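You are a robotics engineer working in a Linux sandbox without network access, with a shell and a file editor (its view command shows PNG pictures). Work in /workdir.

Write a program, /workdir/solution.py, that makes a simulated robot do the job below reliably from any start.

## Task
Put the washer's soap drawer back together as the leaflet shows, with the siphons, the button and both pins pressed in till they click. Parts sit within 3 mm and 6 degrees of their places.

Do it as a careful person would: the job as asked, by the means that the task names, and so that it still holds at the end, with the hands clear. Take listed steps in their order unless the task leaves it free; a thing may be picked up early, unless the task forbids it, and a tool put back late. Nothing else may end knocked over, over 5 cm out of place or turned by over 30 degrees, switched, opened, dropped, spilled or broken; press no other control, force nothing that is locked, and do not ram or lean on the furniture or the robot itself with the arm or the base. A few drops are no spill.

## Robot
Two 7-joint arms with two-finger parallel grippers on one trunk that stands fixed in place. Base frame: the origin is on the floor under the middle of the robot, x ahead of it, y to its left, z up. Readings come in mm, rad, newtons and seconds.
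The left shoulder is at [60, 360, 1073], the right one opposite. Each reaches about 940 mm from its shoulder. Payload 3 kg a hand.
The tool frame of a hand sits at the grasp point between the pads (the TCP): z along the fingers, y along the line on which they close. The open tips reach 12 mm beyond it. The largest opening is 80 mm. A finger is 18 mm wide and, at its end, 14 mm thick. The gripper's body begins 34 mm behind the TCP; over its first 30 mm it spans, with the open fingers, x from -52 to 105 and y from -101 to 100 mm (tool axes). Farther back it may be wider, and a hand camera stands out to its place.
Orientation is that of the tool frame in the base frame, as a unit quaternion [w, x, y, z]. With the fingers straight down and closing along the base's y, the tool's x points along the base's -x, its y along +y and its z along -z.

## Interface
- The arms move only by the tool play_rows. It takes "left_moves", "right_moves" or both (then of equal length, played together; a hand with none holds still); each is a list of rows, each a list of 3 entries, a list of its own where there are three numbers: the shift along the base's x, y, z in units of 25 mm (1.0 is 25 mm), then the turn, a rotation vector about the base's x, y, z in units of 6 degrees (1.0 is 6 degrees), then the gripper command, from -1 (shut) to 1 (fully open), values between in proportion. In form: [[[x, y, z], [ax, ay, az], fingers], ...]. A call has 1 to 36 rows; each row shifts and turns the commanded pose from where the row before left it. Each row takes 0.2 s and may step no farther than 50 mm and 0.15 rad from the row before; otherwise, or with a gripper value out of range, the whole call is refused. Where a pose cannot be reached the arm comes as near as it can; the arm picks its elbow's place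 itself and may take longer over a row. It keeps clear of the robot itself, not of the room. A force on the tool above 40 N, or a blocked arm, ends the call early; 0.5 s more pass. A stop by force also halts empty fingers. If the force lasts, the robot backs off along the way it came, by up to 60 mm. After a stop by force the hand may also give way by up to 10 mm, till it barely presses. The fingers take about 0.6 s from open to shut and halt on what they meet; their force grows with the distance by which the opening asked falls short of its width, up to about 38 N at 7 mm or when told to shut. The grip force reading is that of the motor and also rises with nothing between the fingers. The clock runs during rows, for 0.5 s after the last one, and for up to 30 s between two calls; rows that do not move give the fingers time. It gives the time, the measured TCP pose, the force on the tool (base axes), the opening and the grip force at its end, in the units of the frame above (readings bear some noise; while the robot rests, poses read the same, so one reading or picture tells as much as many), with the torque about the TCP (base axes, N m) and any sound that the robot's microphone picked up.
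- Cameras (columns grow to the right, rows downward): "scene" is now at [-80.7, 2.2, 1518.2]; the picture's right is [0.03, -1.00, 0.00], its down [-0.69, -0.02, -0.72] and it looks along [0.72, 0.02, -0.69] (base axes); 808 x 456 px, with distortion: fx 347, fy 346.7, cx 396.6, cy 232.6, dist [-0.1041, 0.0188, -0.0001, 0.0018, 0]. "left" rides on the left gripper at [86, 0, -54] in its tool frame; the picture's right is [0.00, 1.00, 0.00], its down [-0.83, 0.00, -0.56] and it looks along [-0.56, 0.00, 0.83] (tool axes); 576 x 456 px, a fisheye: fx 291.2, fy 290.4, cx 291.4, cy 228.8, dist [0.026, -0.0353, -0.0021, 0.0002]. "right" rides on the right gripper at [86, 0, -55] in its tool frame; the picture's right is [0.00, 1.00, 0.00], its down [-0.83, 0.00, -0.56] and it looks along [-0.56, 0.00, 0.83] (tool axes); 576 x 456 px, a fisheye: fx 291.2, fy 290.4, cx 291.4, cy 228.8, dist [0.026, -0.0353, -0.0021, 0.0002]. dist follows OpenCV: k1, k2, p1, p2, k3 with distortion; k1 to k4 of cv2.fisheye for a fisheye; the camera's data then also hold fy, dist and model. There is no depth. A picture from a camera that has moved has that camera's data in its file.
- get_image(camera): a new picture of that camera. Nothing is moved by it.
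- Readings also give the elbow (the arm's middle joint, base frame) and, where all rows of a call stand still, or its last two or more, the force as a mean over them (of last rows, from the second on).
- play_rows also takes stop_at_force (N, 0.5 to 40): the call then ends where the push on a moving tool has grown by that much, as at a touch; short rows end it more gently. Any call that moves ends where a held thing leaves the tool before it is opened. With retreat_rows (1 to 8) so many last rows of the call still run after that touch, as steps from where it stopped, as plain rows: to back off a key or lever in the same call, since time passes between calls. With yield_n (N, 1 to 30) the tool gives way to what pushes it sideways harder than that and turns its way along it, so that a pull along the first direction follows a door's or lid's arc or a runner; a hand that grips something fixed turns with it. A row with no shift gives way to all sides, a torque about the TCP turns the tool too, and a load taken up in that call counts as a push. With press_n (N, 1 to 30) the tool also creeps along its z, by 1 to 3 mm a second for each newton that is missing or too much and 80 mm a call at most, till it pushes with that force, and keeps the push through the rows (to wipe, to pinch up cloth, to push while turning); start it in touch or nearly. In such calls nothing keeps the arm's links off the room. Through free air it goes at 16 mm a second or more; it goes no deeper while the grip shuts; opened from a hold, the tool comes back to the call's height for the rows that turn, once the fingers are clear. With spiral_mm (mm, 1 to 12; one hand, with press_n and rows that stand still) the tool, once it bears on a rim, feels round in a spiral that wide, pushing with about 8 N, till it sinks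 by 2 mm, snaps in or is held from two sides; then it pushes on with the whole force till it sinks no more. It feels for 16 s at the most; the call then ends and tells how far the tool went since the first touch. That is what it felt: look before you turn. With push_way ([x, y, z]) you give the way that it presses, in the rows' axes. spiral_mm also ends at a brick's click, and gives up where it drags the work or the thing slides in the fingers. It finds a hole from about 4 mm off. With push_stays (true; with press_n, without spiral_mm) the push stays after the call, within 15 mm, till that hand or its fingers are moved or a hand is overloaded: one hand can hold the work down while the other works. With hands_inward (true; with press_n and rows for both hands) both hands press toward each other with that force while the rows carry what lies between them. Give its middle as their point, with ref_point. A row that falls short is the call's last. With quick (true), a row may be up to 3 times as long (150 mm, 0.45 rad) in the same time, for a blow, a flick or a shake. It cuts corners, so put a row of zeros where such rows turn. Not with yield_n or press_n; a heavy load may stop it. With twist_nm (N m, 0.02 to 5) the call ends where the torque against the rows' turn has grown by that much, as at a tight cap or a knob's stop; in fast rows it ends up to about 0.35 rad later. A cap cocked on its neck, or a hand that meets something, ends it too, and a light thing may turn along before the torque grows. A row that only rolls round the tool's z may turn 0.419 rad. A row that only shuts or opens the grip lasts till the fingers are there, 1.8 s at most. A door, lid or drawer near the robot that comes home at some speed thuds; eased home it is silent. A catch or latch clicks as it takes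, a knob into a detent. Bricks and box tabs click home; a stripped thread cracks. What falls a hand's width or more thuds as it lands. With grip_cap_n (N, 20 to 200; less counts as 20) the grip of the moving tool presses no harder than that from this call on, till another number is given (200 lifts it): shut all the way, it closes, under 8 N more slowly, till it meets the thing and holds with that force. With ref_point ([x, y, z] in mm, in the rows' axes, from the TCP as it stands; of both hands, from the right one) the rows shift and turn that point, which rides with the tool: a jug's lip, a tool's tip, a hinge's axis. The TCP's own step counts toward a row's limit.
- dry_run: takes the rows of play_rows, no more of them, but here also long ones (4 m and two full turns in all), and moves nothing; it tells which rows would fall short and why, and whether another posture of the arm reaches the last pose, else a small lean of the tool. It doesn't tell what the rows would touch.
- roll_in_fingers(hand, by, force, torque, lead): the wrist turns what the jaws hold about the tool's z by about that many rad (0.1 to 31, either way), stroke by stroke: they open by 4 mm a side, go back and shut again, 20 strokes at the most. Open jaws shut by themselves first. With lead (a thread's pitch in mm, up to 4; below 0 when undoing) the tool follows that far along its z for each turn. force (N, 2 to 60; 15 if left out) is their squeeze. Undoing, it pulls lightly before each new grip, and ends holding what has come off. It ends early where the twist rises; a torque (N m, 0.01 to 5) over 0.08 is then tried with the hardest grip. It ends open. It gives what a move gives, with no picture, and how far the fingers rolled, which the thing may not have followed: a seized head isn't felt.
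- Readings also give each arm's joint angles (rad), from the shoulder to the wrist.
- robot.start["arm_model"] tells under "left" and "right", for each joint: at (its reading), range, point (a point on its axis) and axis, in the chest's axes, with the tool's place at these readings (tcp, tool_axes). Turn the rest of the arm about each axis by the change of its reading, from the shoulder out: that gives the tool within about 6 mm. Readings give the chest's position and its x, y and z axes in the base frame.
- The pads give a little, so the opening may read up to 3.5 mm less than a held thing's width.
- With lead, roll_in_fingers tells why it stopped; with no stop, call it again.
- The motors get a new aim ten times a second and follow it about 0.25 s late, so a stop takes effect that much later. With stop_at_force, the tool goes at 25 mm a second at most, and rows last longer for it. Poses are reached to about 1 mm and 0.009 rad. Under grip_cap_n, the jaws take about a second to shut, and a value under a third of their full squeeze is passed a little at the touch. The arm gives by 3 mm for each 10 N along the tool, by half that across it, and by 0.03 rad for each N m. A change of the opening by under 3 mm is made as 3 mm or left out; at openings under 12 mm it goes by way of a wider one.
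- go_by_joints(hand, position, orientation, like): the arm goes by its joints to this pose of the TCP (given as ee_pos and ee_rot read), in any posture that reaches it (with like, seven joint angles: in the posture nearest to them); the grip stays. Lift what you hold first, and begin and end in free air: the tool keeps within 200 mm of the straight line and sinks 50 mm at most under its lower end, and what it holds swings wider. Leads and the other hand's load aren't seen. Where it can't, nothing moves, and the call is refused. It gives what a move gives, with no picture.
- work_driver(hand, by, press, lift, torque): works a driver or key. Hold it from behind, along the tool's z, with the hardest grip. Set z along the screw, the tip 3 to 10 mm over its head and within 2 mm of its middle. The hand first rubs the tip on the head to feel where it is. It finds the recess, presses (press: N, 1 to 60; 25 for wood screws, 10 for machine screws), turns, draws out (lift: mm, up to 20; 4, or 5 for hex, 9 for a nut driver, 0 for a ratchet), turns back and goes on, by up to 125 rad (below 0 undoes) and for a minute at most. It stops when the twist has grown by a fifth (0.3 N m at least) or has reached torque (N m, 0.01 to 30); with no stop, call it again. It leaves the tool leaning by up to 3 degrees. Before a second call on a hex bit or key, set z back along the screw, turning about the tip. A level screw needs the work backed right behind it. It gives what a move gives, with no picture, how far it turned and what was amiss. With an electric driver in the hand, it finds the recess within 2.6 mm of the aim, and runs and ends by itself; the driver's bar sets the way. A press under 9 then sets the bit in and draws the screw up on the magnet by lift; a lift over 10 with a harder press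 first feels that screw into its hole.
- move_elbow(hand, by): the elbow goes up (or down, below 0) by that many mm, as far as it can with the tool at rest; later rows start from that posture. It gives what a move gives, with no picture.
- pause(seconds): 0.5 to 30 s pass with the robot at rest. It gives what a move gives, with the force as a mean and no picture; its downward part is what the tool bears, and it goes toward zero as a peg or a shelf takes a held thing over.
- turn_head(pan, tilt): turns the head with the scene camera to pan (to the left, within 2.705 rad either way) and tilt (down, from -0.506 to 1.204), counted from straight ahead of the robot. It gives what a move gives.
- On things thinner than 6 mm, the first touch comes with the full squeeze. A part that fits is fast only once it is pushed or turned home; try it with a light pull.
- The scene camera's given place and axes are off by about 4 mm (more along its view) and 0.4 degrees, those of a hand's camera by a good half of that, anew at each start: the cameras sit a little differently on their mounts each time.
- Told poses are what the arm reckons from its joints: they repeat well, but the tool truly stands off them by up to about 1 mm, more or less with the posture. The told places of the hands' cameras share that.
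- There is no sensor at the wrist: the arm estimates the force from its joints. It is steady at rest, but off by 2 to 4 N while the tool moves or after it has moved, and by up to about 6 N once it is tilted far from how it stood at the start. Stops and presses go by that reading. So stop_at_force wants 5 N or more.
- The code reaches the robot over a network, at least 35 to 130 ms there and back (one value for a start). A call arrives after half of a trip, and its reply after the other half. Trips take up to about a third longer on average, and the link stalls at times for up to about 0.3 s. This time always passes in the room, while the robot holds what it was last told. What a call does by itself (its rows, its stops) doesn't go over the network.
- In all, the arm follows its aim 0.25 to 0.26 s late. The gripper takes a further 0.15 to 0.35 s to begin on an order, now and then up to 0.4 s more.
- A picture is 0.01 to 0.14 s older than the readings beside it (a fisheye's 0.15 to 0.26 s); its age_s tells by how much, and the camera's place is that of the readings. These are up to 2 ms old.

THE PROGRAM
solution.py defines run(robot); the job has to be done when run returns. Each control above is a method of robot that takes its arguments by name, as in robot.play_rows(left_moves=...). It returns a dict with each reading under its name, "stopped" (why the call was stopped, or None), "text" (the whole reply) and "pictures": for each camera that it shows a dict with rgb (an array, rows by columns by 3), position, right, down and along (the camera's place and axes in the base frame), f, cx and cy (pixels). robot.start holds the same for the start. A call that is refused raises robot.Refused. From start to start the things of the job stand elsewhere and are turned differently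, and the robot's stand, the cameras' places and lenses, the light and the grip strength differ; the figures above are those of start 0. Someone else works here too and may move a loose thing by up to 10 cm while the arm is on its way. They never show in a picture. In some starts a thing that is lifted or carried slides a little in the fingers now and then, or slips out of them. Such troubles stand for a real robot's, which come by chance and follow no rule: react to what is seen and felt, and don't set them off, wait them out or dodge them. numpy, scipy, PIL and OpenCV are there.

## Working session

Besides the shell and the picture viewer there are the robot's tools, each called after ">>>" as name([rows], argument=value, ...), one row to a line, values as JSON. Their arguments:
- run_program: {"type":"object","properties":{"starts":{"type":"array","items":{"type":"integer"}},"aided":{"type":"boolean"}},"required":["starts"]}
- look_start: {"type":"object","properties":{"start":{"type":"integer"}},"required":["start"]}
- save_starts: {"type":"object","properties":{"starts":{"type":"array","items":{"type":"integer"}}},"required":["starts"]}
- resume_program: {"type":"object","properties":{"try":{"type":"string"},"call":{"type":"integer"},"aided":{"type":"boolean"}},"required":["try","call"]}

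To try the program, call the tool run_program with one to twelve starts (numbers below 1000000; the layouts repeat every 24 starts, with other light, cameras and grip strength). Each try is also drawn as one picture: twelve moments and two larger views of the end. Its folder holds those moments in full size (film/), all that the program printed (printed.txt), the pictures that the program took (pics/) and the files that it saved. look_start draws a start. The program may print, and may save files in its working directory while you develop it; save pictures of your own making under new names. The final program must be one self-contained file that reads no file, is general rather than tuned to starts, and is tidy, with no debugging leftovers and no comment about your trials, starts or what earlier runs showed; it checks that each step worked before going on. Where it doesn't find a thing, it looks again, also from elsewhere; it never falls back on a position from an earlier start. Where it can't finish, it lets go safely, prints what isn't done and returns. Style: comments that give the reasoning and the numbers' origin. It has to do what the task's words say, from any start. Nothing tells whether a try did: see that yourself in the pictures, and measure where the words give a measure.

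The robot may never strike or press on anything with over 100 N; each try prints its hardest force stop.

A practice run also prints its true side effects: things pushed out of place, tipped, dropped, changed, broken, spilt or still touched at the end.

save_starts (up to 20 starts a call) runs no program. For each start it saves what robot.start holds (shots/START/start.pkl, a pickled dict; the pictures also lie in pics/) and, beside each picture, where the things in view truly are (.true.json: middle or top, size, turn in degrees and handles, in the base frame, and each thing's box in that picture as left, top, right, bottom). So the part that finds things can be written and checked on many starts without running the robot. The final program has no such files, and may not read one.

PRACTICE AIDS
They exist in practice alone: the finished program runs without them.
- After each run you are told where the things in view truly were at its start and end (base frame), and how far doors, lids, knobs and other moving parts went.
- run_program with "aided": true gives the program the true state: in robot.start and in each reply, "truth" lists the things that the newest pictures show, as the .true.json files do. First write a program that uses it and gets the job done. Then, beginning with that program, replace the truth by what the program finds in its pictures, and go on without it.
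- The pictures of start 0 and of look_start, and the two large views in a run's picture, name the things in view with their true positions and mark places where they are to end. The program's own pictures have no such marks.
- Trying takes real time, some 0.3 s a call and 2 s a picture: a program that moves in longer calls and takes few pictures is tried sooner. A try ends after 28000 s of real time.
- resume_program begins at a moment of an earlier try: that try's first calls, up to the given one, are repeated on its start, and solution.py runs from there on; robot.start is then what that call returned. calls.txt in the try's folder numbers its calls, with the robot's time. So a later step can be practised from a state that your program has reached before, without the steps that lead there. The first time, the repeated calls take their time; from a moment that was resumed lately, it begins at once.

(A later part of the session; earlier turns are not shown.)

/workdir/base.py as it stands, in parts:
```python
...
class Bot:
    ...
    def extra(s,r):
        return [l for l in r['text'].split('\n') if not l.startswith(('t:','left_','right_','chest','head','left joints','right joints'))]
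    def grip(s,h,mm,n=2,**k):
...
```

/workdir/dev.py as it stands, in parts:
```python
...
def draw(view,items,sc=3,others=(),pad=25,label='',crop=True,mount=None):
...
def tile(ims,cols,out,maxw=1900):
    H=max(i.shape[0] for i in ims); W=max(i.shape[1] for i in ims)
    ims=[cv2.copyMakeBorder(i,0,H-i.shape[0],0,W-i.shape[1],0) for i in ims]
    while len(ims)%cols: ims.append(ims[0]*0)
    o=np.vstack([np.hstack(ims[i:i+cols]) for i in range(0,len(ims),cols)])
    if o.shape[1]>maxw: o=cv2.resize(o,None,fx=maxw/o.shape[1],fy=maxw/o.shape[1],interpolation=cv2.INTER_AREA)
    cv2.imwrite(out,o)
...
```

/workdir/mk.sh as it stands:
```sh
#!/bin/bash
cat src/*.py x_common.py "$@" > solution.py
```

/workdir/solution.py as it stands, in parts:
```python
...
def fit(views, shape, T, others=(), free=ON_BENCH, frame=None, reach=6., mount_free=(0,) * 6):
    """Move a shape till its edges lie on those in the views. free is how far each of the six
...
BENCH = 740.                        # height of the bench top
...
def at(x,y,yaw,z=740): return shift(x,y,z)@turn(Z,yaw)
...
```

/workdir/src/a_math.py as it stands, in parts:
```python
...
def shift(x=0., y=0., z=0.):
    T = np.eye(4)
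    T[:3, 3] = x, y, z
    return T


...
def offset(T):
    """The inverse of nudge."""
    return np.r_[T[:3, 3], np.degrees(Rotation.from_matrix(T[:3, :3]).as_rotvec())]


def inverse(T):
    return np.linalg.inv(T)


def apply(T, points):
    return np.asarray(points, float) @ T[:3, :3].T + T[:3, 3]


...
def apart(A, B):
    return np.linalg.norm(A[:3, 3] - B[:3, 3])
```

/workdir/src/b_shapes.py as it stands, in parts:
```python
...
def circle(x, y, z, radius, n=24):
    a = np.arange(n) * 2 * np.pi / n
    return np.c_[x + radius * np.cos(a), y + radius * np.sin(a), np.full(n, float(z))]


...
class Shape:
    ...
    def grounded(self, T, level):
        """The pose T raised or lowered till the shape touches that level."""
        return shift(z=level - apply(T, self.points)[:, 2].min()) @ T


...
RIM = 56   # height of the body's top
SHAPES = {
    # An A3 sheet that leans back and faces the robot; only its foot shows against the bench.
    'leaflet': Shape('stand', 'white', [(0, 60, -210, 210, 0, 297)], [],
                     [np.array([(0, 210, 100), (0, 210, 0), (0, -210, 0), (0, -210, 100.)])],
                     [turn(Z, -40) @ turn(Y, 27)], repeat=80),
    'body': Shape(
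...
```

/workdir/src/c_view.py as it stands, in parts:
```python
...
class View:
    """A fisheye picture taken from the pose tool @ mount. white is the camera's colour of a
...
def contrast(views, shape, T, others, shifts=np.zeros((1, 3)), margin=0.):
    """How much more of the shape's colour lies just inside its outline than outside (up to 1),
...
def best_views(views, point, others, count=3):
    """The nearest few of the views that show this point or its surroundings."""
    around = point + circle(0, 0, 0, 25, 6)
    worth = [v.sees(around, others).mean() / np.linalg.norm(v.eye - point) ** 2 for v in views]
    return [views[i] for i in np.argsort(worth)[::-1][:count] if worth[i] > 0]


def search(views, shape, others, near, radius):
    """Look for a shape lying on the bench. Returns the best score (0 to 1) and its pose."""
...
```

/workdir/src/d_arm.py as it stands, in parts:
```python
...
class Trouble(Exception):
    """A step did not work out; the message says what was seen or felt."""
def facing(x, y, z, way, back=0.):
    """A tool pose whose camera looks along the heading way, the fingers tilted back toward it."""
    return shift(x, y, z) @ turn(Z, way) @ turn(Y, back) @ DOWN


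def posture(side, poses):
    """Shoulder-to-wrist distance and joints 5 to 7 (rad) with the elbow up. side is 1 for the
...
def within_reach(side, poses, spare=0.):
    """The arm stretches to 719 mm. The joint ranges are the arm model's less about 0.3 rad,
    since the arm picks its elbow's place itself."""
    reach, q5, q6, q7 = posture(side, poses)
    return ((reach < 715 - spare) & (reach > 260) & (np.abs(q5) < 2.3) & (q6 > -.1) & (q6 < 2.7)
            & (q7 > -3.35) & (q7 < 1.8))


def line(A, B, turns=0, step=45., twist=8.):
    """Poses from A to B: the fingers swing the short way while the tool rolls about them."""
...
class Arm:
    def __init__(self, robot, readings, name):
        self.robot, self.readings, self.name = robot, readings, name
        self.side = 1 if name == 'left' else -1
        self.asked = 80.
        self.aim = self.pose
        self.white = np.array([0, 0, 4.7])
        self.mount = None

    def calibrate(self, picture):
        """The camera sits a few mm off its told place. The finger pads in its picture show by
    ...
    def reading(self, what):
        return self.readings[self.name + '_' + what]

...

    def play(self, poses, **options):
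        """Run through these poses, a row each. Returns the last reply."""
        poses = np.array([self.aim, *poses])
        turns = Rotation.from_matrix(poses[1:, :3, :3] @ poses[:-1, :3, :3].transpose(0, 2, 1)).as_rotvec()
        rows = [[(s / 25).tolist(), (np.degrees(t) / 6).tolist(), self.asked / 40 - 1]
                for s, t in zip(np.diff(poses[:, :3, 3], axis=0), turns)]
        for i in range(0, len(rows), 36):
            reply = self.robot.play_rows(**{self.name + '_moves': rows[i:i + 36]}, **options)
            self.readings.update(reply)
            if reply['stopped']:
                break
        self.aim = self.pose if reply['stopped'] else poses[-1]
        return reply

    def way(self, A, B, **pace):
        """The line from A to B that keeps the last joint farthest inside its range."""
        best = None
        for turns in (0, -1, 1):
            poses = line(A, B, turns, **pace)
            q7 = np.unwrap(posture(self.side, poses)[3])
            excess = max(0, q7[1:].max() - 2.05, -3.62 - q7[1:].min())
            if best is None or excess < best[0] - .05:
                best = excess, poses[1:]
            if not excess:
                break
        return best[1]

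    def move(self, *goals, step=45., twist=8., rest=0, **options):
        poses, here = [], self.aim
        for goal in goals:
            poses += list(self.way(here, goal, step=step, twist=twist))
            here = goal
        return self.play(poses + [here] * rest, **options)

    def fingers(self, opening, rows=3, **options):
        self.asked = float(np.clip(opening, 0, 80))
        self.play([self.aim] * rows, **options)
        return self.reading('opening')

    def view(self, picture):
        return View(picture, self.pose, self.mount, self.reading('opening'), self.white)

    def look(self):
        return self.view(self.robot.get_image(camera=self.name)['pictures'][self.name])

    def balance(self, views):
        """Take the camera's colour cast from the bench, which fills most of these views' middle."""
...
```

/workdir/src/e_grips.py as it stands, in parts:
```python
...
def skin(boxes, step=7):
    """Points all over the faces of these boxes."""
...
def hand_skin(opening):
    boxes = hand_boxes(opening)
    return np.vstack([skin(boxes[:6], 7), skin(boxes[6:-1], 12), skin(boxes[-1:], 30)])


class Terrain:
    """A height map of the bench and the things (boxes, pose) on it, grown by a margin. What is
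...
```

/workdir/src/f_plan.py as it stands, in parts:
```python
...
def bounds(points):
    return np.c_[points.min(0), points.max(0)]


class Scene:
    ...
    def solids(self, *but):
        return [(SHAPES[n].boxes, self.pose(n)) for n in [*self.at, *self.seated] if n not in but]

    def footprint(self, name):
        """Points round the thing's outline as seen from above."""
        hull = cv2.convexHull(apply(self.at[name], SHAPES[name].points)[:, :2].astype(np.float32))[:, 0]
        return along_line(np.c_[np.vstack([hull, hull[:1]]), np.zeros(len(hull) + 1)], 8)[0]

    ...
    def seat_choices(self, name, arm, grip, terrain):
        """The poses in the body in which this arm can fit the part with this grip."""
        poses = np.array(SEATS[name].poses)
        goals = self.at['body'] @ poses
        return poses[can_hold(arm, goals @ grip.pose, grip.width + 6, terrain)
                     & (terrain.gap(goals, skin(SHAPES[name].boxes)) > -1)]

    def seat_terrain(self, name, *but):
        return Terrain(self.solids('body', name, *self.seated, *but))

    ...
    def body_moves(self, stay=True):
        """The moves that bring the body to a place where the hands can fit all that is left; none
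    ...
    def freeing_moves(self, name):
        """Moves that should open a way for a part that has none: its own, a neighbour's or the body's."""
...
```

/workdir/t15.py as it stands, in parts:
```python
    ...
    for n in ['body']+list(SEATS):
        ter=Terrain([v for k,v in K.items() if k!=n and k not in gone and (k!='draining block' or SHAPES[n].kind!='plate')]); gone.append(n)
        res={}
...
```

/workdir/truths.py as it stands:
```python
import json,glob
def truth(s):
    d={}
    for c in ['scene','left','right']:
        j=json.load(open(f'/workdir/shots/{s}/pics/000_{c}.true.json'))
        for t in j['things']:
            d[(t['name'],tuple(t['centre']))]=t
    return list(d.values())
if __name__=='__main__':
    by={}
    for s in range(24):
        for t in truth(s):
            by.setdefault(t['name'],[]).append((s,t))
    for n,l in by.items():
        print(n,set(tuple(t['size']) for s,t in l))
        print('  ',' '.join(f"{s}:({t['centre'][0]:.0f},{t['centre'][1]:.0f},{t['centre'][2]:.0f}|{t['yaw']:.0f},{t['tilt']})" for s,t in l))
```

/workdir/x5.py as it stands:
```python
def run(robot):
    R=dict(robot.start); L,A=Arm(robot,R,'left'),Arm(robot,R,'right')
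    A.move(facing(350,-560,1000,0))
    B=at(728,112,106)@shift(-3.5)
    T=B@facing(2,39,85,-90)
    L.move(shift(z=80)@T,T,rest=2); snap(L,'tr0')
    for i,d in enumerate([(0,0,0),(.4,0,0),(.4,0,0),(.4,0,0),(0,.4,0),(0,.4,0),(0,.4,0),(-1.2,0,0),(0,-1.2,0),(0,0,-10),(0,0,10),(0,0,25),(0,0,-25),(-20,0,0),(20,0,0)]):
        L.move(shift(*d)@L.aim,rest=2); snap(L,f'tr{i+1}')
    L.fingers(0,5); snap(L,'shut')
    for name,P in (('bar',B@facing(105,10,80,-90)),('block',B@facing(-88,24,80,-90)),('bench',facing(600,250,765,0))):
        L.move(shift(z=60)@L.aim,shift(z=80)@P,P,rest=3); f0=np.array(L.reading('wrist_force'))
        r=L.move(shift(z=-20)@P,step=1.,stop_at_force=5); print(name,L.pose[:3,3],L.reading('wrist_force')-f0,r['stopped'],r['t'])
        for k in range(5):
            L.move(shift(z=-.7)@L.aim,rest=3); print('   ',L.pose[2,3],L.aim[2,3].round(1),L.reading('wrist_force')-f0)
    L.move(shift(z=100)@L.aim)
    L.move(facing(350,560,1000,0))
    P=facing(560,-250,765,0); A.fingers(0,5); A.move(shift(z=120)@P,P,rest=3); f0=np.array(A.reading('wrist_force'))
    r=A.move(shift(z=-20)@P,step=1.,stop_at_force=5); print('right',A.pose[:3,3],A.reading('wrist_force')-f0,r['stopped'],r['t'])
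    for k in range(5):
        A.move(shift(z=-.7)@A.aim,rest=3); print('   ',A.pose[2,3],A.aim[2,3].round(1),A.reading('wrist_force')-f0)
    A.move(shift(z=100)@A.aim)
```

```bash
cd /workdir; python - <<'E'
p='src/d_arm.py'; s=open(p).read()
s=s.replace("        self.aim = self.pose\n        self.white","        self.white")
i=s.index("    def play(self, poses"); j=s.index("    def view(self, picture)")
s=s[:i]+'''    def play(self, poses, **options):
        """Run from the measured pose through these poses, a row each. Returns the last reply."""
        poses = np.array([self.pose, *poses])
        turns = Rotation.from_matrix(poses[1:, :3, :3] @ poses[:-1, :3, :3].transpose(0, 2, 1)).as_rotvec()
        rows = [[(s / 25).tolist(), (np.degrees(t) / 6).tolist(), self.asked / 40 - 1]
                for s, t in zip(np.diff(poses[:, :3, 3], axis=0), turns)]
        for i in range(0, len(rows), 36):
            reply = self.robot.play_rows(**{self.name + '_moves': rows[i:i + 36]}, **options)
            self.readings.update(reply)
            if reply['stopped']:
                break
        return reply

    def way(self, A, B, **pace):
        """The line from A to B that keeps the last joint farthest inside its range."""
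        best = None
        for turns in (0, -1, 1):
            poses = line(A, B, turns, **pace)
            q7 = np.unwrap(posture(self.side, poses)[3])
            excess = max(0, q7[1:].max() - 2.05, -3.62 - q7[1:].min())
            if best is None or excess < best[0] - .05:
                best = excess, poses[1:]
            if not excess:
                break
        return best[1]

    def move(self, *goals, step=45., twist=8., rest=0, **options):
        poses, here = [], self.pose
        for goal in goals:
            poses += list(self.way(here, goal, step=step, twist=twist))
            here = goal
        return self.play(poses + [here] * rest, **options)

    def feel(self, goal, step=2., force=7.):
        """Go straight to the goal in short rows unless the tool meets something; True if it did not.
        A stop comes 0.25 s late, which at 2 mm a row adds 2.5 mm, or 8 N."""
        return not self.move(goal, step=step, twist=1.5, stop_at_force=force)['stopped']

    def fingers(self, opening, rows=3):
        self.asked = float(np.clip(opening, 0, 80))
        self.play([self.pose] * rows)
        return self.reading('opening')

'''+s[j:]
open(p,'w').write(s)
E
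cat > src/g_job.py <<'E'
# ------------------------------------------------------------------- the job

def up(T, mm):
    return shift(z=mm) @ T


def twisted(A, B):
    return np.linalg.norm(offset(inverse(A) @ B)[3:])


# What a hand holds: the part, the grip and the part's pose in the tool frame.
Load = namedtuple('Load', 'name grip pose')


class Job(Scene):
    def __init__(self, robot):
        readings = dict(robot.start)
        super().__init__([Arm(robot, readings, name) for name in ('left', 'right')])
        self.loads = {}
        for arm in self.arms:
            arm.calibrate(robot.start['pictures'][arm.name])

    # -- moving through free air

    def travel(self, arm, goal, rest=1):
        """Up, across and down, as low as is safe for the hand and its load."""
        terrain, start = Terrain(self.solids(), 10), arm.pose
        points = hand_skin(round(max(arm.asked, arm.reading('opening'))))
        if arm in self.loads:
            load = self.loads[arm]
            points = np.vstack([points, apply(load.pose, skin(SHAPES[load.name].boxes))])
        for level in np.arange(min(start[2, 3], goal[2, 3]), 1100, 10):
            A, B = (up(T, max(0, level - T[2, 3])) for T in (start, goal))
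            if terrain.gap(arm.way(A, B, step=15, twist=5), points).min() > 12:
                break
        reply = arm.move(A, B, goal, rest=rest, step=35)
        note('travel', arm.name, round(level), reply, apart(arm.pose, goal), twisted(arm.pose, goal))
        if reply['stopped'] or apart(arm.pose, goal) > 5 or twisted(arm.pose, goal) > 3:
            raise Trouble(f'the {arm.name} hand did not get to its place ({reply["stopped"]})')

    def park(self, arm):
        place = facing(400, 520 * arm.side, 1060, 0)
        if apart(arm.pose, place) > 10:
            self.travel(arm, place, 0)

    def take_turn(self, arm):
        self.park(self.arms[self.arms[0] is arm])

    # -- looking

    def survey(self):
        """Eight pictures from 320 mm over the bench, half of them looking back at the robot."""
        views = []
        for arm in self.arms:
            self.park(arm)
        for arm in self.arms:
            arm.asked, own = 80., []
            for x, y, way in ((590, 420, 0), (590, 130, 0), (720, 130, 180), (720, 400, 180)):
                arm.move(facing(x, y * arm.side, 1060, way, 20), rest=1)
                own.append(arm.look())
            arm.balance(own)
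            views += own
            self.park(arm)
        return views

    def find_all(self):
        views = self.survey()
        for name, shape in SHAPES.items():
            score, pose = (self.search_block(views, name) if shape.kind == 'plate' else
                           search(views, shape, self.solids(), (750, 40), 640))
            note('found', name, score, pose)
            if score < .3:
                raise Trouble(f'the {name} was not found')
            self.put(name, pose)
        self.area = bounds(np.vstack([self.footprint(n) for n in self.at]))

    def search_block(self, views, name):
        """A plate stands in one of the block's three slots, 50 mm apart and 16 mm deep."""
        shape, found = SHAPES[name], []
        for x in (-50, 0, 50):
            T = self.at['draining block'] @ shift(x, 0, 6)
            best = best_views(views, apply(T, shape.middle), [])
            result = fit(best, shape, T, self.solids(), (1.5, 5, .7, .3, 1, .5), T, reach=4)
            found.append((np.sqrt(result.share * max(0, contrast(best, shape, result.pose, self.solids())[0])), result.pose))
        return max(found, key=lambda f: f[0])

    def put(self, name, pose):
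        """Note a thing's place, without the height error of the arm that saw it."""
        self.at[name] = SHAPES[name].grounded(pose, BENCH + 6 * (SHAPES[name].kind == 'plate'))

    def hiders(self, arm, *but):
        load = self.loads.get(arm)
        return self.solids(*but) + ([(SHAPES[load.name].boxes, arm.pose @ load.pose)] if load else [])

    def locate(self, arm, view, name):
        """The thing's pose as this arm sees it from close by."""
        shape, T, others = SHAPES[name], self.at[name], self.hiders(arm, name)
        if shape.kind == 'plate':
            result = fit([view], shape, T, others, (3, 5, .7, .5, 1.5, 2), T, reach=5)
        else:
            result = fit([view], shape, T, others, (30, 30, 1, 0, 0, 30), reach=6)
        note('locate', name, view, result, T, others)
        if result.share > .5:
            self.put(name, result.pose)
            return result.pose
        raise Trouble(f'the {name} is not where it was')

    def check_load(self, arm, view):
        """Measure how the part sits in the fingers. The pads fix it along the line they close on."""
        load = self.loads[arm]
        shape = SHAPES[load.name]
        free = {'peg': (.3, .2, 3, .5, 2, 0), 'cup': (.3, .2, 3, 1, 2, 5), 'plate': (.7, .2, 3, .5, 3, .7)}.get(shape.kind, (3, .2, 3, .3, 4, .3))
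        if load.grip.use == 'pass':
            free = 4, .2, 1, 0, 4, 1
        result = fit([view], shape, arm.pose @ load.pose, free=free, frame=arm.pose, reach=4)
        note('load', load.name, view, result, arm.pose @ load.pose, arm.pose)
        if result.share > .4:
            self.loads[arm] = load._replace(pose=inverse(arm.pose) @ result.pose)

    # -- handling

    def grasp(self, arm, name, grip):
        opening = arm.fingers(0, 5)
        note('grasp', name, opening, grip.width)
        if not max(1.5, grip.width - 4) < opening < grip.width + 2:
            arm.fingers(grip.opening, 4)
            raise Trouble(f'the fingers closed to {opening:.1f} mm on the {name}, not {grip.width:.0f}')
        self.loads[arm] = Load(name, grip, inverse(grip.pose))

    def let_go(self, arm, room=3.5):
        """Open just enough, for there is little room beside a fitted part."""
        arm.fingers(self.loads.pop(arm).grip.width + 2 * room, 4)

    def pick(self, arm, name, grip):
        self.take_turn(arm)
        arm.asked = 80.
        self.travel(arm, up(self.at[name] @ grip.entry, 50))
        tool = self.locate(arm, arm.look(), name) @ grip.entry
        arm.asked = grip.opening
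        arm.move(up(tool, 40), rest=4)
        if not arm.feel(tool, 4):
            note('touch', arm.readings, arm.pose, tool)
            arm.move(up(arm.pose, 40))
            raise Trouble(f'the fingers met something on the way down to the {name}')
        self.grasp(arm, name, grip)
        del self.at[name]
        arm.move(up(arm.pose, 20), step=7)

    def carry(self, move):
        name, arm, grip, goal = move
        self.pick(arm, name, grip)
        tool = goal @ grip.pose
        self.travel(arm, up(tool, 15))
        self.check_load(arm, arm.look())
        arm.feel(up(tool, -.5))
        self.put(name, goal)
        self.let_go(arm, (grip.opening - grip.width) / 2)
        arm.move(up(arm.pose, 50), step=15, rest=1)
        self.locate(arm, arm.look(), name)

    def hand_over(self, giver, taker):
        """The hands meet at a right angle over a free part of the bench."""
        name = self.loads[giver].name
        grip = max((g for g in GRIPS[name] if g.use == 'seat'), key=lambda g: (self.loads[giver].pose @ g.pose)[2, 0])
        meeting = self.meeting(giver, taker, self.loads[giver].pose @ grip.pose)
        self.travel(giver, meeting)
        self.check_load(giver, giver.look())
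        tool = giver.pose @ self.loads[giver].pose @ grip.pose
        taker.asked = grip.opening
        self.travel(taker, tool @ shift(z=-50))
        if not taker.feel(tool, 4):
            raise Trouble(f'the fingers met something on the way to the {name}')
        self.grasp(taker, name, grip)
        self.let_go(giver, 10)
        giver.move(giver.pose @ shift(z=-60), step=20)
        self.park(giver)

    def meeting(self, giver, taker, taker_in_giver):
        terrain = Terrain(self.solids(), 15)
        places = np.array([shift(*p) for p in itertools.product(range(420, 681, 20), range(-160, 161, 20), range(820, 921, 25))])
        tools = places @ facing(0, 0, 0, -90 * giver.side, -45)
        ok = within_reach(giver.side, tools, 20) & within_reach(taker.side, tools @ taker_in_giver, 20)
        tools, places = tools[ok], places[ok]
        below = BENCH - terrain.gap(places, circle(0, 0, 0, 40, 12)) + places[:, 2, 3] - BENCH
        cost = places[:, 2, 3] + 3 * below + np.abs(places[:, 1, 3]) / 8 + 3 * np.maximum(0, self.area[0, 0] + 70 - places[:, 0, 3])
        for tool in tools[np.argsort(cost)]:
            if terrain.gap([tool, tool @ taker_in_giver], hand_skin(30)).min() > 15:
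                return tool
        raise Trouble('there is no room to pass a part from hand to hand')

    def seat(self, arm):
        name, grip, _ = self.loads[arm]
        seat = SEATS[name]
        choices = self.seat_choices(name, arm, grip, self.seat_terrain(name))
        if not len(choices):
            raise Trouble(f'the place of the {name} is out of reach')
        place = min(choices, key=lambda p: abs(posture(arm.side, self.at['body'] @ p @ grip.pose)[3][0] + .8))
        aim = lambda body, height: up(body @ place, height) @ inverse(self.loads[arm].pose)
        low = max(seat.entry, RIM - place[2, 3]) + 6
        self.travel(arm, aim(self.at['body'], max(low, 82 - place[2, 3])))
        for _ in range(4):
            view = arm.look()
            self.check_load(arm, view)
            body = self.locate(arm, view, 'body')
            miss = offset(inverse(arm.pose) @ aim(body, low))
            note('miss', miss)
            arm.move(aim(body, low), step=10, rest=1)
            if np.abs(miss).max() < 1.5:
                break
        goal = aim(body, 0)
        for height, step in ((seat.entry + 2, 4), (max(seat.entry - 8, 2), 1.5), (3, 4), (-1, 1.2)):
            if arm.pose[2, 3] > goal[2, 3] + height + .5:
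                free = arm.feel(up(goal, height), step, 8)
                note('down', arm, goal, free)
                if not free:
                    break
        if seat.clicks:
            for _ in range(6):
                reply = arm.move(up(arm.pose, -3), step=1)
                note('press', arm, goal, reply)
                if 'click' in reply['text'] or reply['stopped']:
                    break
        self.let_go(arm)
        self.seated[name] = place
        arm.move(up(arm.pose, 50), step=15, rest=1)
        note('seated', name, arm, self)

    def install(self, name):
        for _ in range(6):
            way = self.way(name)
            if way:
                self.pick(way.arm, name, way.grip)
                if way.taker:
                    self.hand_over(way.arm, way.taker)
                return self.seat(way.taker or way.arm)
            for move in self.freeing_moves(name):
                self.carry(move)
        raise Trouble(f'no way was found to fit the {name}')


E
cat > x_common.py <<'E'

import os, pickle, traceback
np.set_printoptions(precision=1,suppress=True,linewidth=200)
LOG=open('log.txt','w'); COUNT=[0,0]
def log(*a): print(f'[{COUNT[0]}]',*a,file=LOG,flush=True)
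def extra(r): return ' | '.join(l for l in r['text'].split('\n') if not l.startswith(('t:','left_','right_','chest','head','left joints','right joints')))[:330]
class Counting:
    def __init__(s,robot): s.robot=robot; s.start=robot.start
    def __getattr__(s,k):
        def f(**a):
            COUNT[0]+=1; r=getattr(s.robot,k)(**a); e=extra(r)
            if k!='get_image' and (r['stopped'] or e.strip()): log('   >>',e)
            return r
        return f
def keep(tag,view,items,others=()):
    COUNT[1]+=1; n=f'v{COUNT[1]:03d}_{tag.replace(" ","")}'; p=dict(view.picture)
    p['rgb']=cv2.imencode('.png',np.ascontiguousarray(p['rgb']))[1]
    pickle.dump((p,view.tool,inverse(view.tool)@view.pose,view.opening,view.white,items,others),open(n+'.pkl','wb')); return n[:4]
def note(what,*a):
    if what=='travel':
        if a[3]>1.5 or a[4]>.8: log(what,a[0],a[1],f'{a[3]:.1f} {a[4]:.1f}')
    elif what=='found': log(what,a[0],f'{a[1]:.2f}',None if a[2] is None else a[2][:3,3]) if a[1]<.5 else None
    elif what=='locate': log(what,a[0],keep(a[0],a[1],[(a[0],a[2].pose,a[3])],a[4]),f'{a[2].share:.2f}/{a[2].count}',offset(inverse(a[3])@a[2].pose))
    elif what=='load': log(what,a[0],keep('load'+a[0],a[1],[(a[0],a[2].pose,a[3])]),f'{a[2].share:.2f}/{a[2].count}',offset(inverse(a[4])@a[2].pose@inverse(a[3])@a[4]),a[1].opening)
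    elif what in('down','press'): log(what,offset(inverse(a[1])@a[0].pose)*[1,1,-1,1,1,1],'F',np.array(a[0].reading('wrist_force')),a[0].reading('opening'))
    elif what=='seated':
        n,arm,job=a; v=arm.look(); T=job.pose(n); f=fit([v],SHAPES[n],T,job.solids(n,'body')+[(BODY_WALLS,job.at['body'])],(2,2,3,2,2,2),T,reach=3)
        log('SEATED',n,keep('seated'+n,v,[(n,f.pose,T)]),f'{f.share:.2f}/{f.count}',offset(inverse(T)@f.pose))
    elif what=='touch': log(what,offset(inverse(a[2])@a[1]))
    else: log(what,*a)
BODY_WALLS=np.array([(-115,115,-68,-65,0,56),(-115,115,10,13,0,56),(-115,115,65,68,0,56),(95,115,-68,68,0,56),(68,95,10,68,0,56),(-115,-64,10,68,0,56),(0,4,10,68,0,56)],float).reshape(-1,3,2)
def checkpoint(job,tag):
    pickle.dump((COUNT[0],job.at,job.seated,job.area,[(a.mount,a.white,a.asked) for a in job.arms]),open(f'cp_{tag.replace(" ","")}.pkl','wb')); log('== checkpoint',tag)
E
cat > x7.py <<'E'
def run(robot):
    job=Job(Counting(robot))
    try:
        job.find_all(); checkpoint(job,'body')
        for m in job.body_moves(): job.carry(m)
        for n in SEATS:
            checkpoint(job,n); job.install(n)
        for a in job.arms: job.park(a)
    except Exception as e:
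        log(traceback.format_exc()[-600:]); print('FAILED',e)
E
./mk.sh x7.py; python -c "import solution"; rm -f log.txt
```

```text
(no output)
```

>>> run_program(starts=[11], aided=true)

```text
start 11: the program ran to its end; ended at 86 s after 39 calls; force stops 0; side effects: none; picture: runs/012_start11/film.png
truly, at the start (base frame, mm): soap drawer body middle [588.0, 143.0, 772.0], turned 79.0 degrees; strainer middle [660.0, 384.0, 778.0], turned -69.0 degrees; gel gate middle [678.0, 337.0, 779.0], turned -69.0 degrees; prewash divider middle [642.0, 430.0, 778.0], turned -69.0 degrees; softener cup middle [782.0, 213.0, 762.0], turned 98.0 degrees; bleach cup middle [642.0, 559.0, 762.0], turned -89.0 degrees; cup cover middle [483.0, 485.0, 749.0], turned 68.0 degrees; drawer front middle [618.0, -334.0, 775.0], turned 98.0 degrees; softener siphon middle [789.0, -87.0, 751.0], turned -106.0 degrees; bleach siphon middle [442.0, 167.0, 751.0], turned 131.0 degrees; release button middle [515.0, -116.0, 751.0], turned 12.0 degrees; locking pin middle [745.0, -30.0, 748.0], turned -102.0 degrees; locking pin middle [541.0, -237.0, 748.0], turned 149.0 degrees; draining block middle [660.0, 384.0, 751.0], turned -69.0 degrees; pin holder middle [680.0, -250.0, 752.0], turned -90.0 degrees
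truly, at the end (base frame, mm): soap drawer body middle [596.0, 112.0, 772.0], turned -116.0 degrees; strainer middle [660.0, 384.0, 778.0], turned -69.0 degrees; gel gate middle [678.0, 337.0, 779.0], turned -69.0 degrees; prewash divider middle [594.0, 202.0, 777.0], turned -28.0 degrees; softener cup middle [782.0, 213.0, 762.0], turned 98.0 degrees; bleach cup middle [642.0, 559.0, 762.0], turned -89.0 degrees; cup cover middle [483.0, 485.0, 749.0], turned 68.0 degrees; drawer front middle [618.0, -334.0, 775.0], turned 98.0 degrees; softener siphon middle [789.0, -87.0, 751.0], turned -106.0 degrees; bleach siphon middle [442.0, 167.0, 751.0], turned 131.0 degrees; release button middle [515.0, -116.0, 751.0], turned 12.0 degrees; locking pin middle [745.0, -30.0, 748.0], turned -102.0 degrees; locking pin middle [541.0, -237.0, 748.0], turned 149.0 degrees; draining block middle [660.0, 384.0, 751.0], turned -69.0 degrees; leaflet middle [947.0, 243.0, 873.0], turned -89.0 degrees; pin holder middle [680.0, -250.0, 752.0], turned -90.0 degrees
FAILED the left hand did not get to its place (stopped in row 12 (left hand): the held thing left the tool; the commanded pose is now the measured one)
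```

```bash
cd /workdir; cut -c1-260 runs/012_start11/log.txt; cat > sv.py <<'E'
from dev import *
# sv.py run scale cols n1 n2 ... : draw kept views
def kept(run,n):
    f=glob.glob(f'/workdir/runs/{run}*/v{int(n):03d}_*.pkl')[0]; p,tool,mount,op,white,items,others=pickle.load(open(f,'rb')); p['rgb']=cv2.imdecode(p['rgb'],1)
    v=View(p,tool,mount,op,white); v.label=os.path.basename(f)[:-4]; return v,items,others
if __name__=='__main__':
    ims=[]
    for n in sys.argv[4:]:
        run,n=n.split(':') if ':' in n else (sys.argv[1],n)
        v,items,others=kept(run,n.rstrip('rc')); ims.append(draw(v,[] if n[-1]=='r' else [(SHAPES[a],b) for a,b,c in items],float(sys.argv[2]),others,label=v.label,crop=n[-1]=='c'))
    tile(ims,int(sys.argv[3]),'tmp/a.png')
E
python sv.py 012 1.1 3 1 2 3 4
```

```text
[20] == checkpoint body
[22] locate body v001 0.98/458 [-0.4 -0.4 -1.5  0.   0.  -0.1]
[25] grasp body 58.0 58
[28] load body v002 0.81/319 [-1.8  0.  -0.1 -0.  -0.3 -0. ] 58.0
[32] locate body v003 0.95/459 [ 1.9 -0.7 -1.4  0.   0.  -0.1]
[32] == checkpoint divider
[34] locate divider v004 1.00/87 [-1.5 -0.7 -0.2 -0.1  1.9 -0.1]
[37] grasp divider 43.1 44.0
[39]    >> stopped in row 12 (left hand): the held thing left the tool; the commanded pose is now the measured one
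[39] travel left 902 20.6 2.0
[39] olution.py", line 1232, in install
    return self.seat(way.taker or way.arm)
           ~~~~~~~~~^^^^^^^^^^^^^^^^^^^^^^
  File "solution.py", line 1197, in seat
    self.travel(arm, aim(self.at['body'], max(low, 82 - place[2, 3])))
    ~~~~~~~~~~~^^^^^^^^^^^^^^^^^^^^^^^^^^^^^^^^^^^^^^^^^^^^^^^^^^^^^^^
  File "solution.py", line 1036, in travel
    raise Trouble(f'the {arm.name} hand did not get to its place ({reply["stopped"]})')
<run_path>.Trouble: the left hand did not get to its place (stopped in row 12 (left hand): the held thing left the tool; the commanded pose is now the measured one)
```

View /workdir/tmp/a.png

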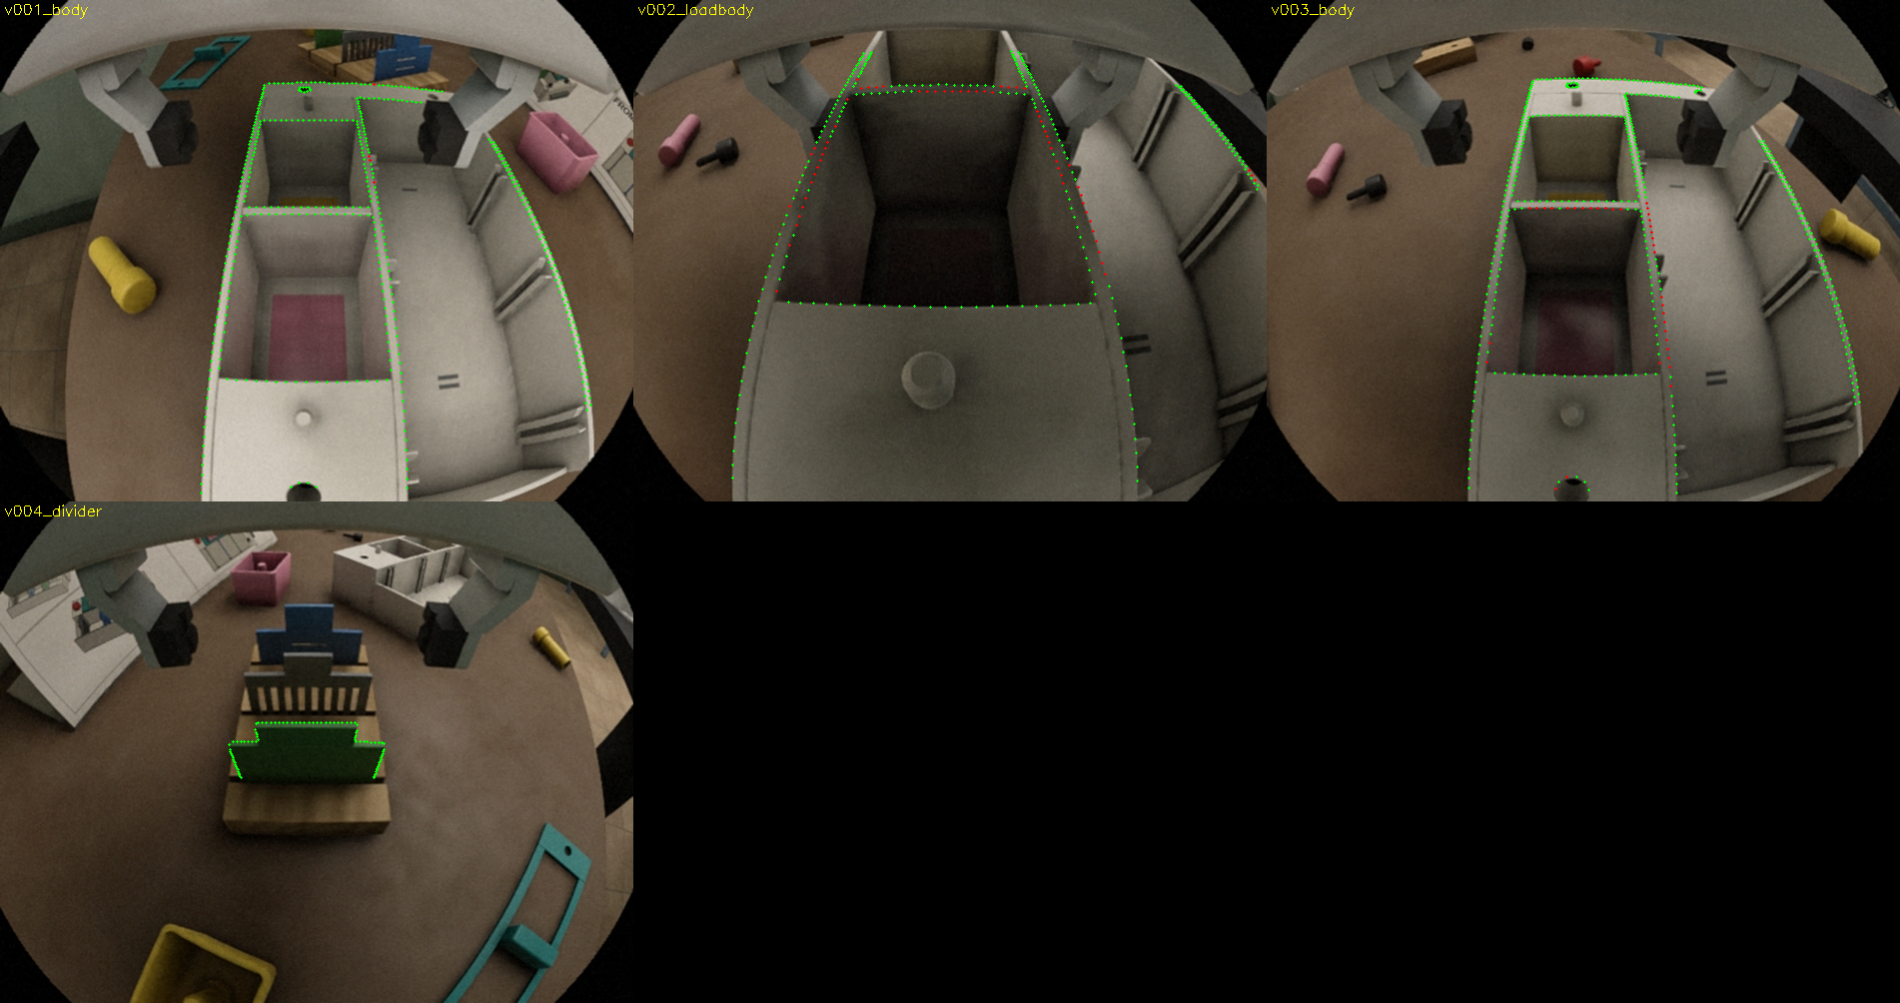

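View /workdir/runs/012_start11/film.png

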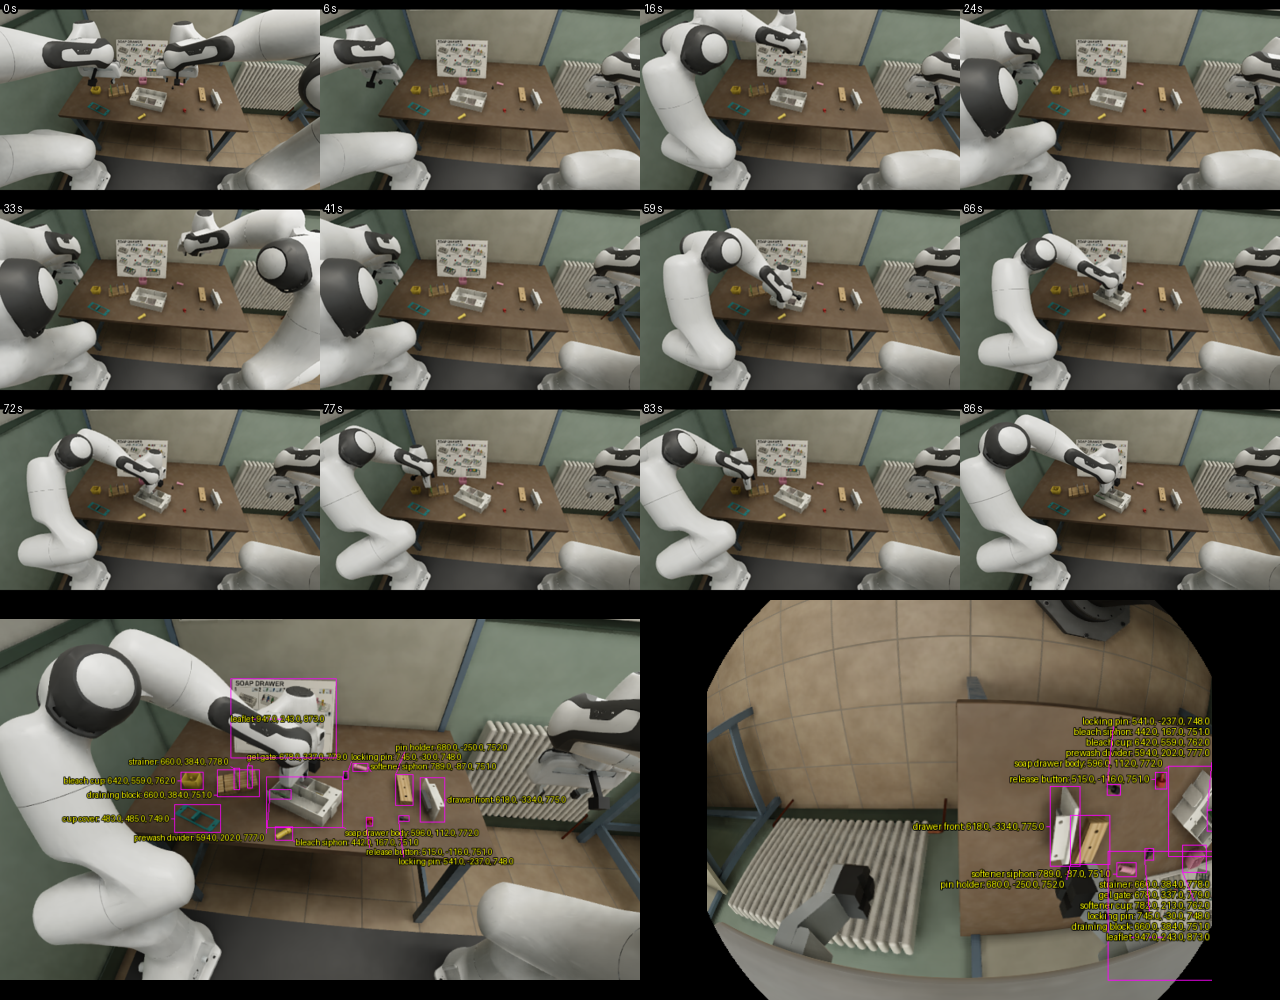

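>>> run_program(starts=[35,8,20], aided=true)

```text
start 35: the program ran to its end; ended at 114 s after 59 calls; force stops 0; side effects: none; picture: runs/013_start35/film.png
truly, at the start (base frame, mm): soap drawer body middle [588.0, 143.0, 772.0], turned 79.0 degrees; strainer middle [660.0, 384.0, 778.0], turned -69.0 degrees; gel gate middle [678.0, 337.0, 779.0], turned -69.0 degrees; prewash divider middle [642.0, 430.0, 778.0], turned -69.0 degrees; softener cup middle [782.0, 213.0, 762.0], turned 98.0 degrees; bleach cup middle [642.0, 559.0, 762.0], turned -89.0 degrees; cup cover middle [483.0, 485.0, 749.0], turned 68.0 degrees; drawer front middle [618.0, -334.0, 775.0], turned 98.0 degrees; softener siphon middle [789.0, -87.0, 751.0], turned -106.0 degrees; bleach siphon middle [442.0, 167.0, 751.0], turned 131.0 degrees; release button middle [515.0, -116.0, 751.0], turned 12.0 degrees; locking pin middle [745.0, -30.0, 748.0], turned -102.0 degrees; locking pin middle [541.0, -237.0, 748.0], turned 149.0 degrees; pin holder middle [680.0, -250.0, 752.0], turned -90.0 degrees; draining block middle [660.0, 384.0, 751.0], turned -69.0 degrees
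truly, at the end (base frame, mm): soap drawer body middle [599.0, 112.0, 772.0], turned -116.0 degrees; strainer middle [660.0, 384.0, 778.0], turned -69.0 degrees; gel gate middle [609.0, 168.0, 769.0], turned 151.0 degrees; prewash divider middle [561.0, 97.0, 777.0], turned -116.0 degrees; softener cup middle [782.0, 213.0, 762.0], turned 98.0 degrees; bleach cup middle [642.0, 559.0, 762.0], turned -89.0 degrees; cup cover middle [483.0, 485.0, 749.0], turned 68.0 degrees; drawer front middle [618.0, -334.0, 775.0], turned 98.0 degrees; softener siphon middle [789.0, -87.0, 751.0], turned -106.0 degrees; bleach siphon middle [442.0, 167.0, 751.0], turned 131.0 degrees; release button middle [515.0, -116.0, 751.0], turned 12.0 degrees; locking pin middle [745.0, -30.0, 748.0], turned -102.0 degrees; locking pin middle [541.0, -237.0, 748.0], turned 149.0 degrees; draining block middle [660.0, 384.0, 751.0], turned -69.0 degrees; leaflet middle [947.0, 243.0, 873.0], turned -89.0 degrees; pin holder middle [680.0, -250.0, 752.0], turned -90.0 degrees
FAILED the left hand did not get to its place (stopped in row 8 (left hand): the held thing left the tool; the commanded pose is now the measured one)

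start 8: the program ran to its end; ended at 309 s after 180 calls; force stops 2, the hardest at 44 N; side effects: sd cover is still touched; picture: runs/013_start8/film.png
truly, at the start (base frame, mm): soap drawer body middle [594.0, 128.0, 772.0], turned -174.0 degrees; strainer middle [724.0, 355.0, 778.0], turned -87.0 degrees; gel gate middle [726.0, 305.0, 779.0], turned -87.0 degrees; prewash divider middle [722.0, 405.0, 778.0], turned -87.0 degrees; softener cup middle [584.0, 319.0, 762.0], turned -64.0 degrees; bleach cup middle [491.0, 420.0, 762.0], turned -94.0 degrees; cup cover middle [812.0, 78.0, 749.0], turned -110.0 degrees; drawer front middle [852.0, -335.0, 775.0], turned 169.0 degrees; softener siphon middle [522.0, -12.0, 751.0], turned -85.0 degrees; bleach siphon middle [697.0, -71.0, 751.0], turned 162.0 degrees; release button middle [498.0, -304.0, 751.0], turned -100.0 degrees; locking pin middle [639.0, -408.0, 748.0], turned -88.0 degrees; locking pin middle [618.0, -161.0, 748.0], turned 109.0 degrees; draining block middle [724.0, 355.0, 751.0], turned -87.0 degrees; pin holder middle [680.0, -350.0, 752.0], turned -90.0 degrees
truly, at the end (base frame, mm): soap drawer body middle [574.0, 90.0, 772.0], turned 172.0 degrees; strainer middle [673.0, 104.0, 776.0], turned 172.0 degrees; gel gate middle [606.0, 113.0, 777.0], turned 172.0 degrees; prewash divider middle [547.0, 121.0, 777.0], turned 172.0 degrees; softener cup middle [605.0, 47.0, 802.0], turned -8.0 degrees; bleach cup middle [538.0, 56.0, 766.0], turned -8.0 degrees; cup cover middle [598.0, 98.0, 830.0], turned 9.0 degrees; drawer front middle [852.0, -335.0, 775.0], turned 169.0 degrees; softener siphon middle [602.0, 28.0, 821.0], turned -93.0 degrees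; bleach siphon middle [538.0, 56.0, 782.0], turned 84.0 degrees; release button middle [498.0, -304.0, 751.0], turned -100.0 degrees; locking pin middle [639.0, -408.0, 748.0], turned -88.0 degrees; locking pin middle [618.0, -161.0, 748.0], turned 109.0 degrees; draining block middle [724.0, 355.0, 751.0], turned -87.0 degrees; leaflet middle [997.0, 46.0, 873.0], turned -91.0 degrees; pin holder middle [680.0, -350.0, 752.0], turned -90.0 degrees
FAILED the body is not where it was

start 20: the program ran to its end; ended at 41 s after 20 calls; force stops 0; side effects: none; picture: runs/013_start20/film.png
truly, at the start (base frame, mm): soap drawer body middle [675.0, 107.0, 772.0], turned 81.0 degrees; strainer middle [667.0, 338.0, 778.0], turned -96.0 degrees; gel gate middle [662.0, 288.0, 779.0], turned -96.0 degrees; prewash divider middle [673.0, 387.0, 778.0], turned -96.0 degrees; softener cup middle [882.0, 318.0, 762.0], turned -54.0 degrees; bleach cup middle [629.0, 498.0, 762.0], turned 130.0 degrees; cup cover middle [491.0, 315.0, 749.0], turned 69.0 degrees; drawer front middle [592.0, -145.0, 775.0], turned -45.0 degrees; softener siphon middle [669.0, -377.0, 751.0], turned 41.0 degrees; bleach siphon middle [541.0, 17.0, 751.0], turned -72.0 degrees; release button middle [779.0, -119.0, 751.0], turned 72.0 degrees; locking pin middle [841.0, -338.0, 748.0], turned 3.0 degrees; locking pin middle [553.0, -326.0, 748.0], turned -179.0 degrees; draining block middle [667.0, 338.0, 751.0], turned -96.0 degrees; pin holder middle [680.0, -300.0, 752.0], turned -90.0 degrees
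truly, at the end (base frame, mm): soap drawer body middle [675.0, 107.0, 772.0], turned 81.0 degrees; strainer middle [667.0, 338.0, 778.0], turned -96.0 degrees; gel gate middle [662.0, 288.0, 779.0], turned -96.0 degrees; prewash divider middle [673.0, 387.0, 778.0], turned -96.0 degrees; softener cup middle [882.0, 318.0, 762.0], turned -54.0 degrees; bleach cup middle [629.0, 498.0, 762.0], turned 130.0 degrees; cup cover middle [491.0, 315.0, 749.0], turned 69.0 degrees; drawer front middle [592.0, -145.0, 775.0], turned -45.0 degrees; softener siphon middle [669.0, -377.0, 751.0], turned 41.0 degrees; bleach siphon middle [541.0, 17.0, 751.0], turned -72.0 degrees; release button middle [779.0, -119.0, 751.0], turned 72.0 degrees; locking pin middle [841.0, -338.0, 748.0], turned 3.0 degrees; locking pin middle [553.0, -326.0, 748.0], turned -179.0 degrees; draining block middle [667.0, 338.0, 751.0], turned -96.0 degrees
FAILED the strainer was not found
```

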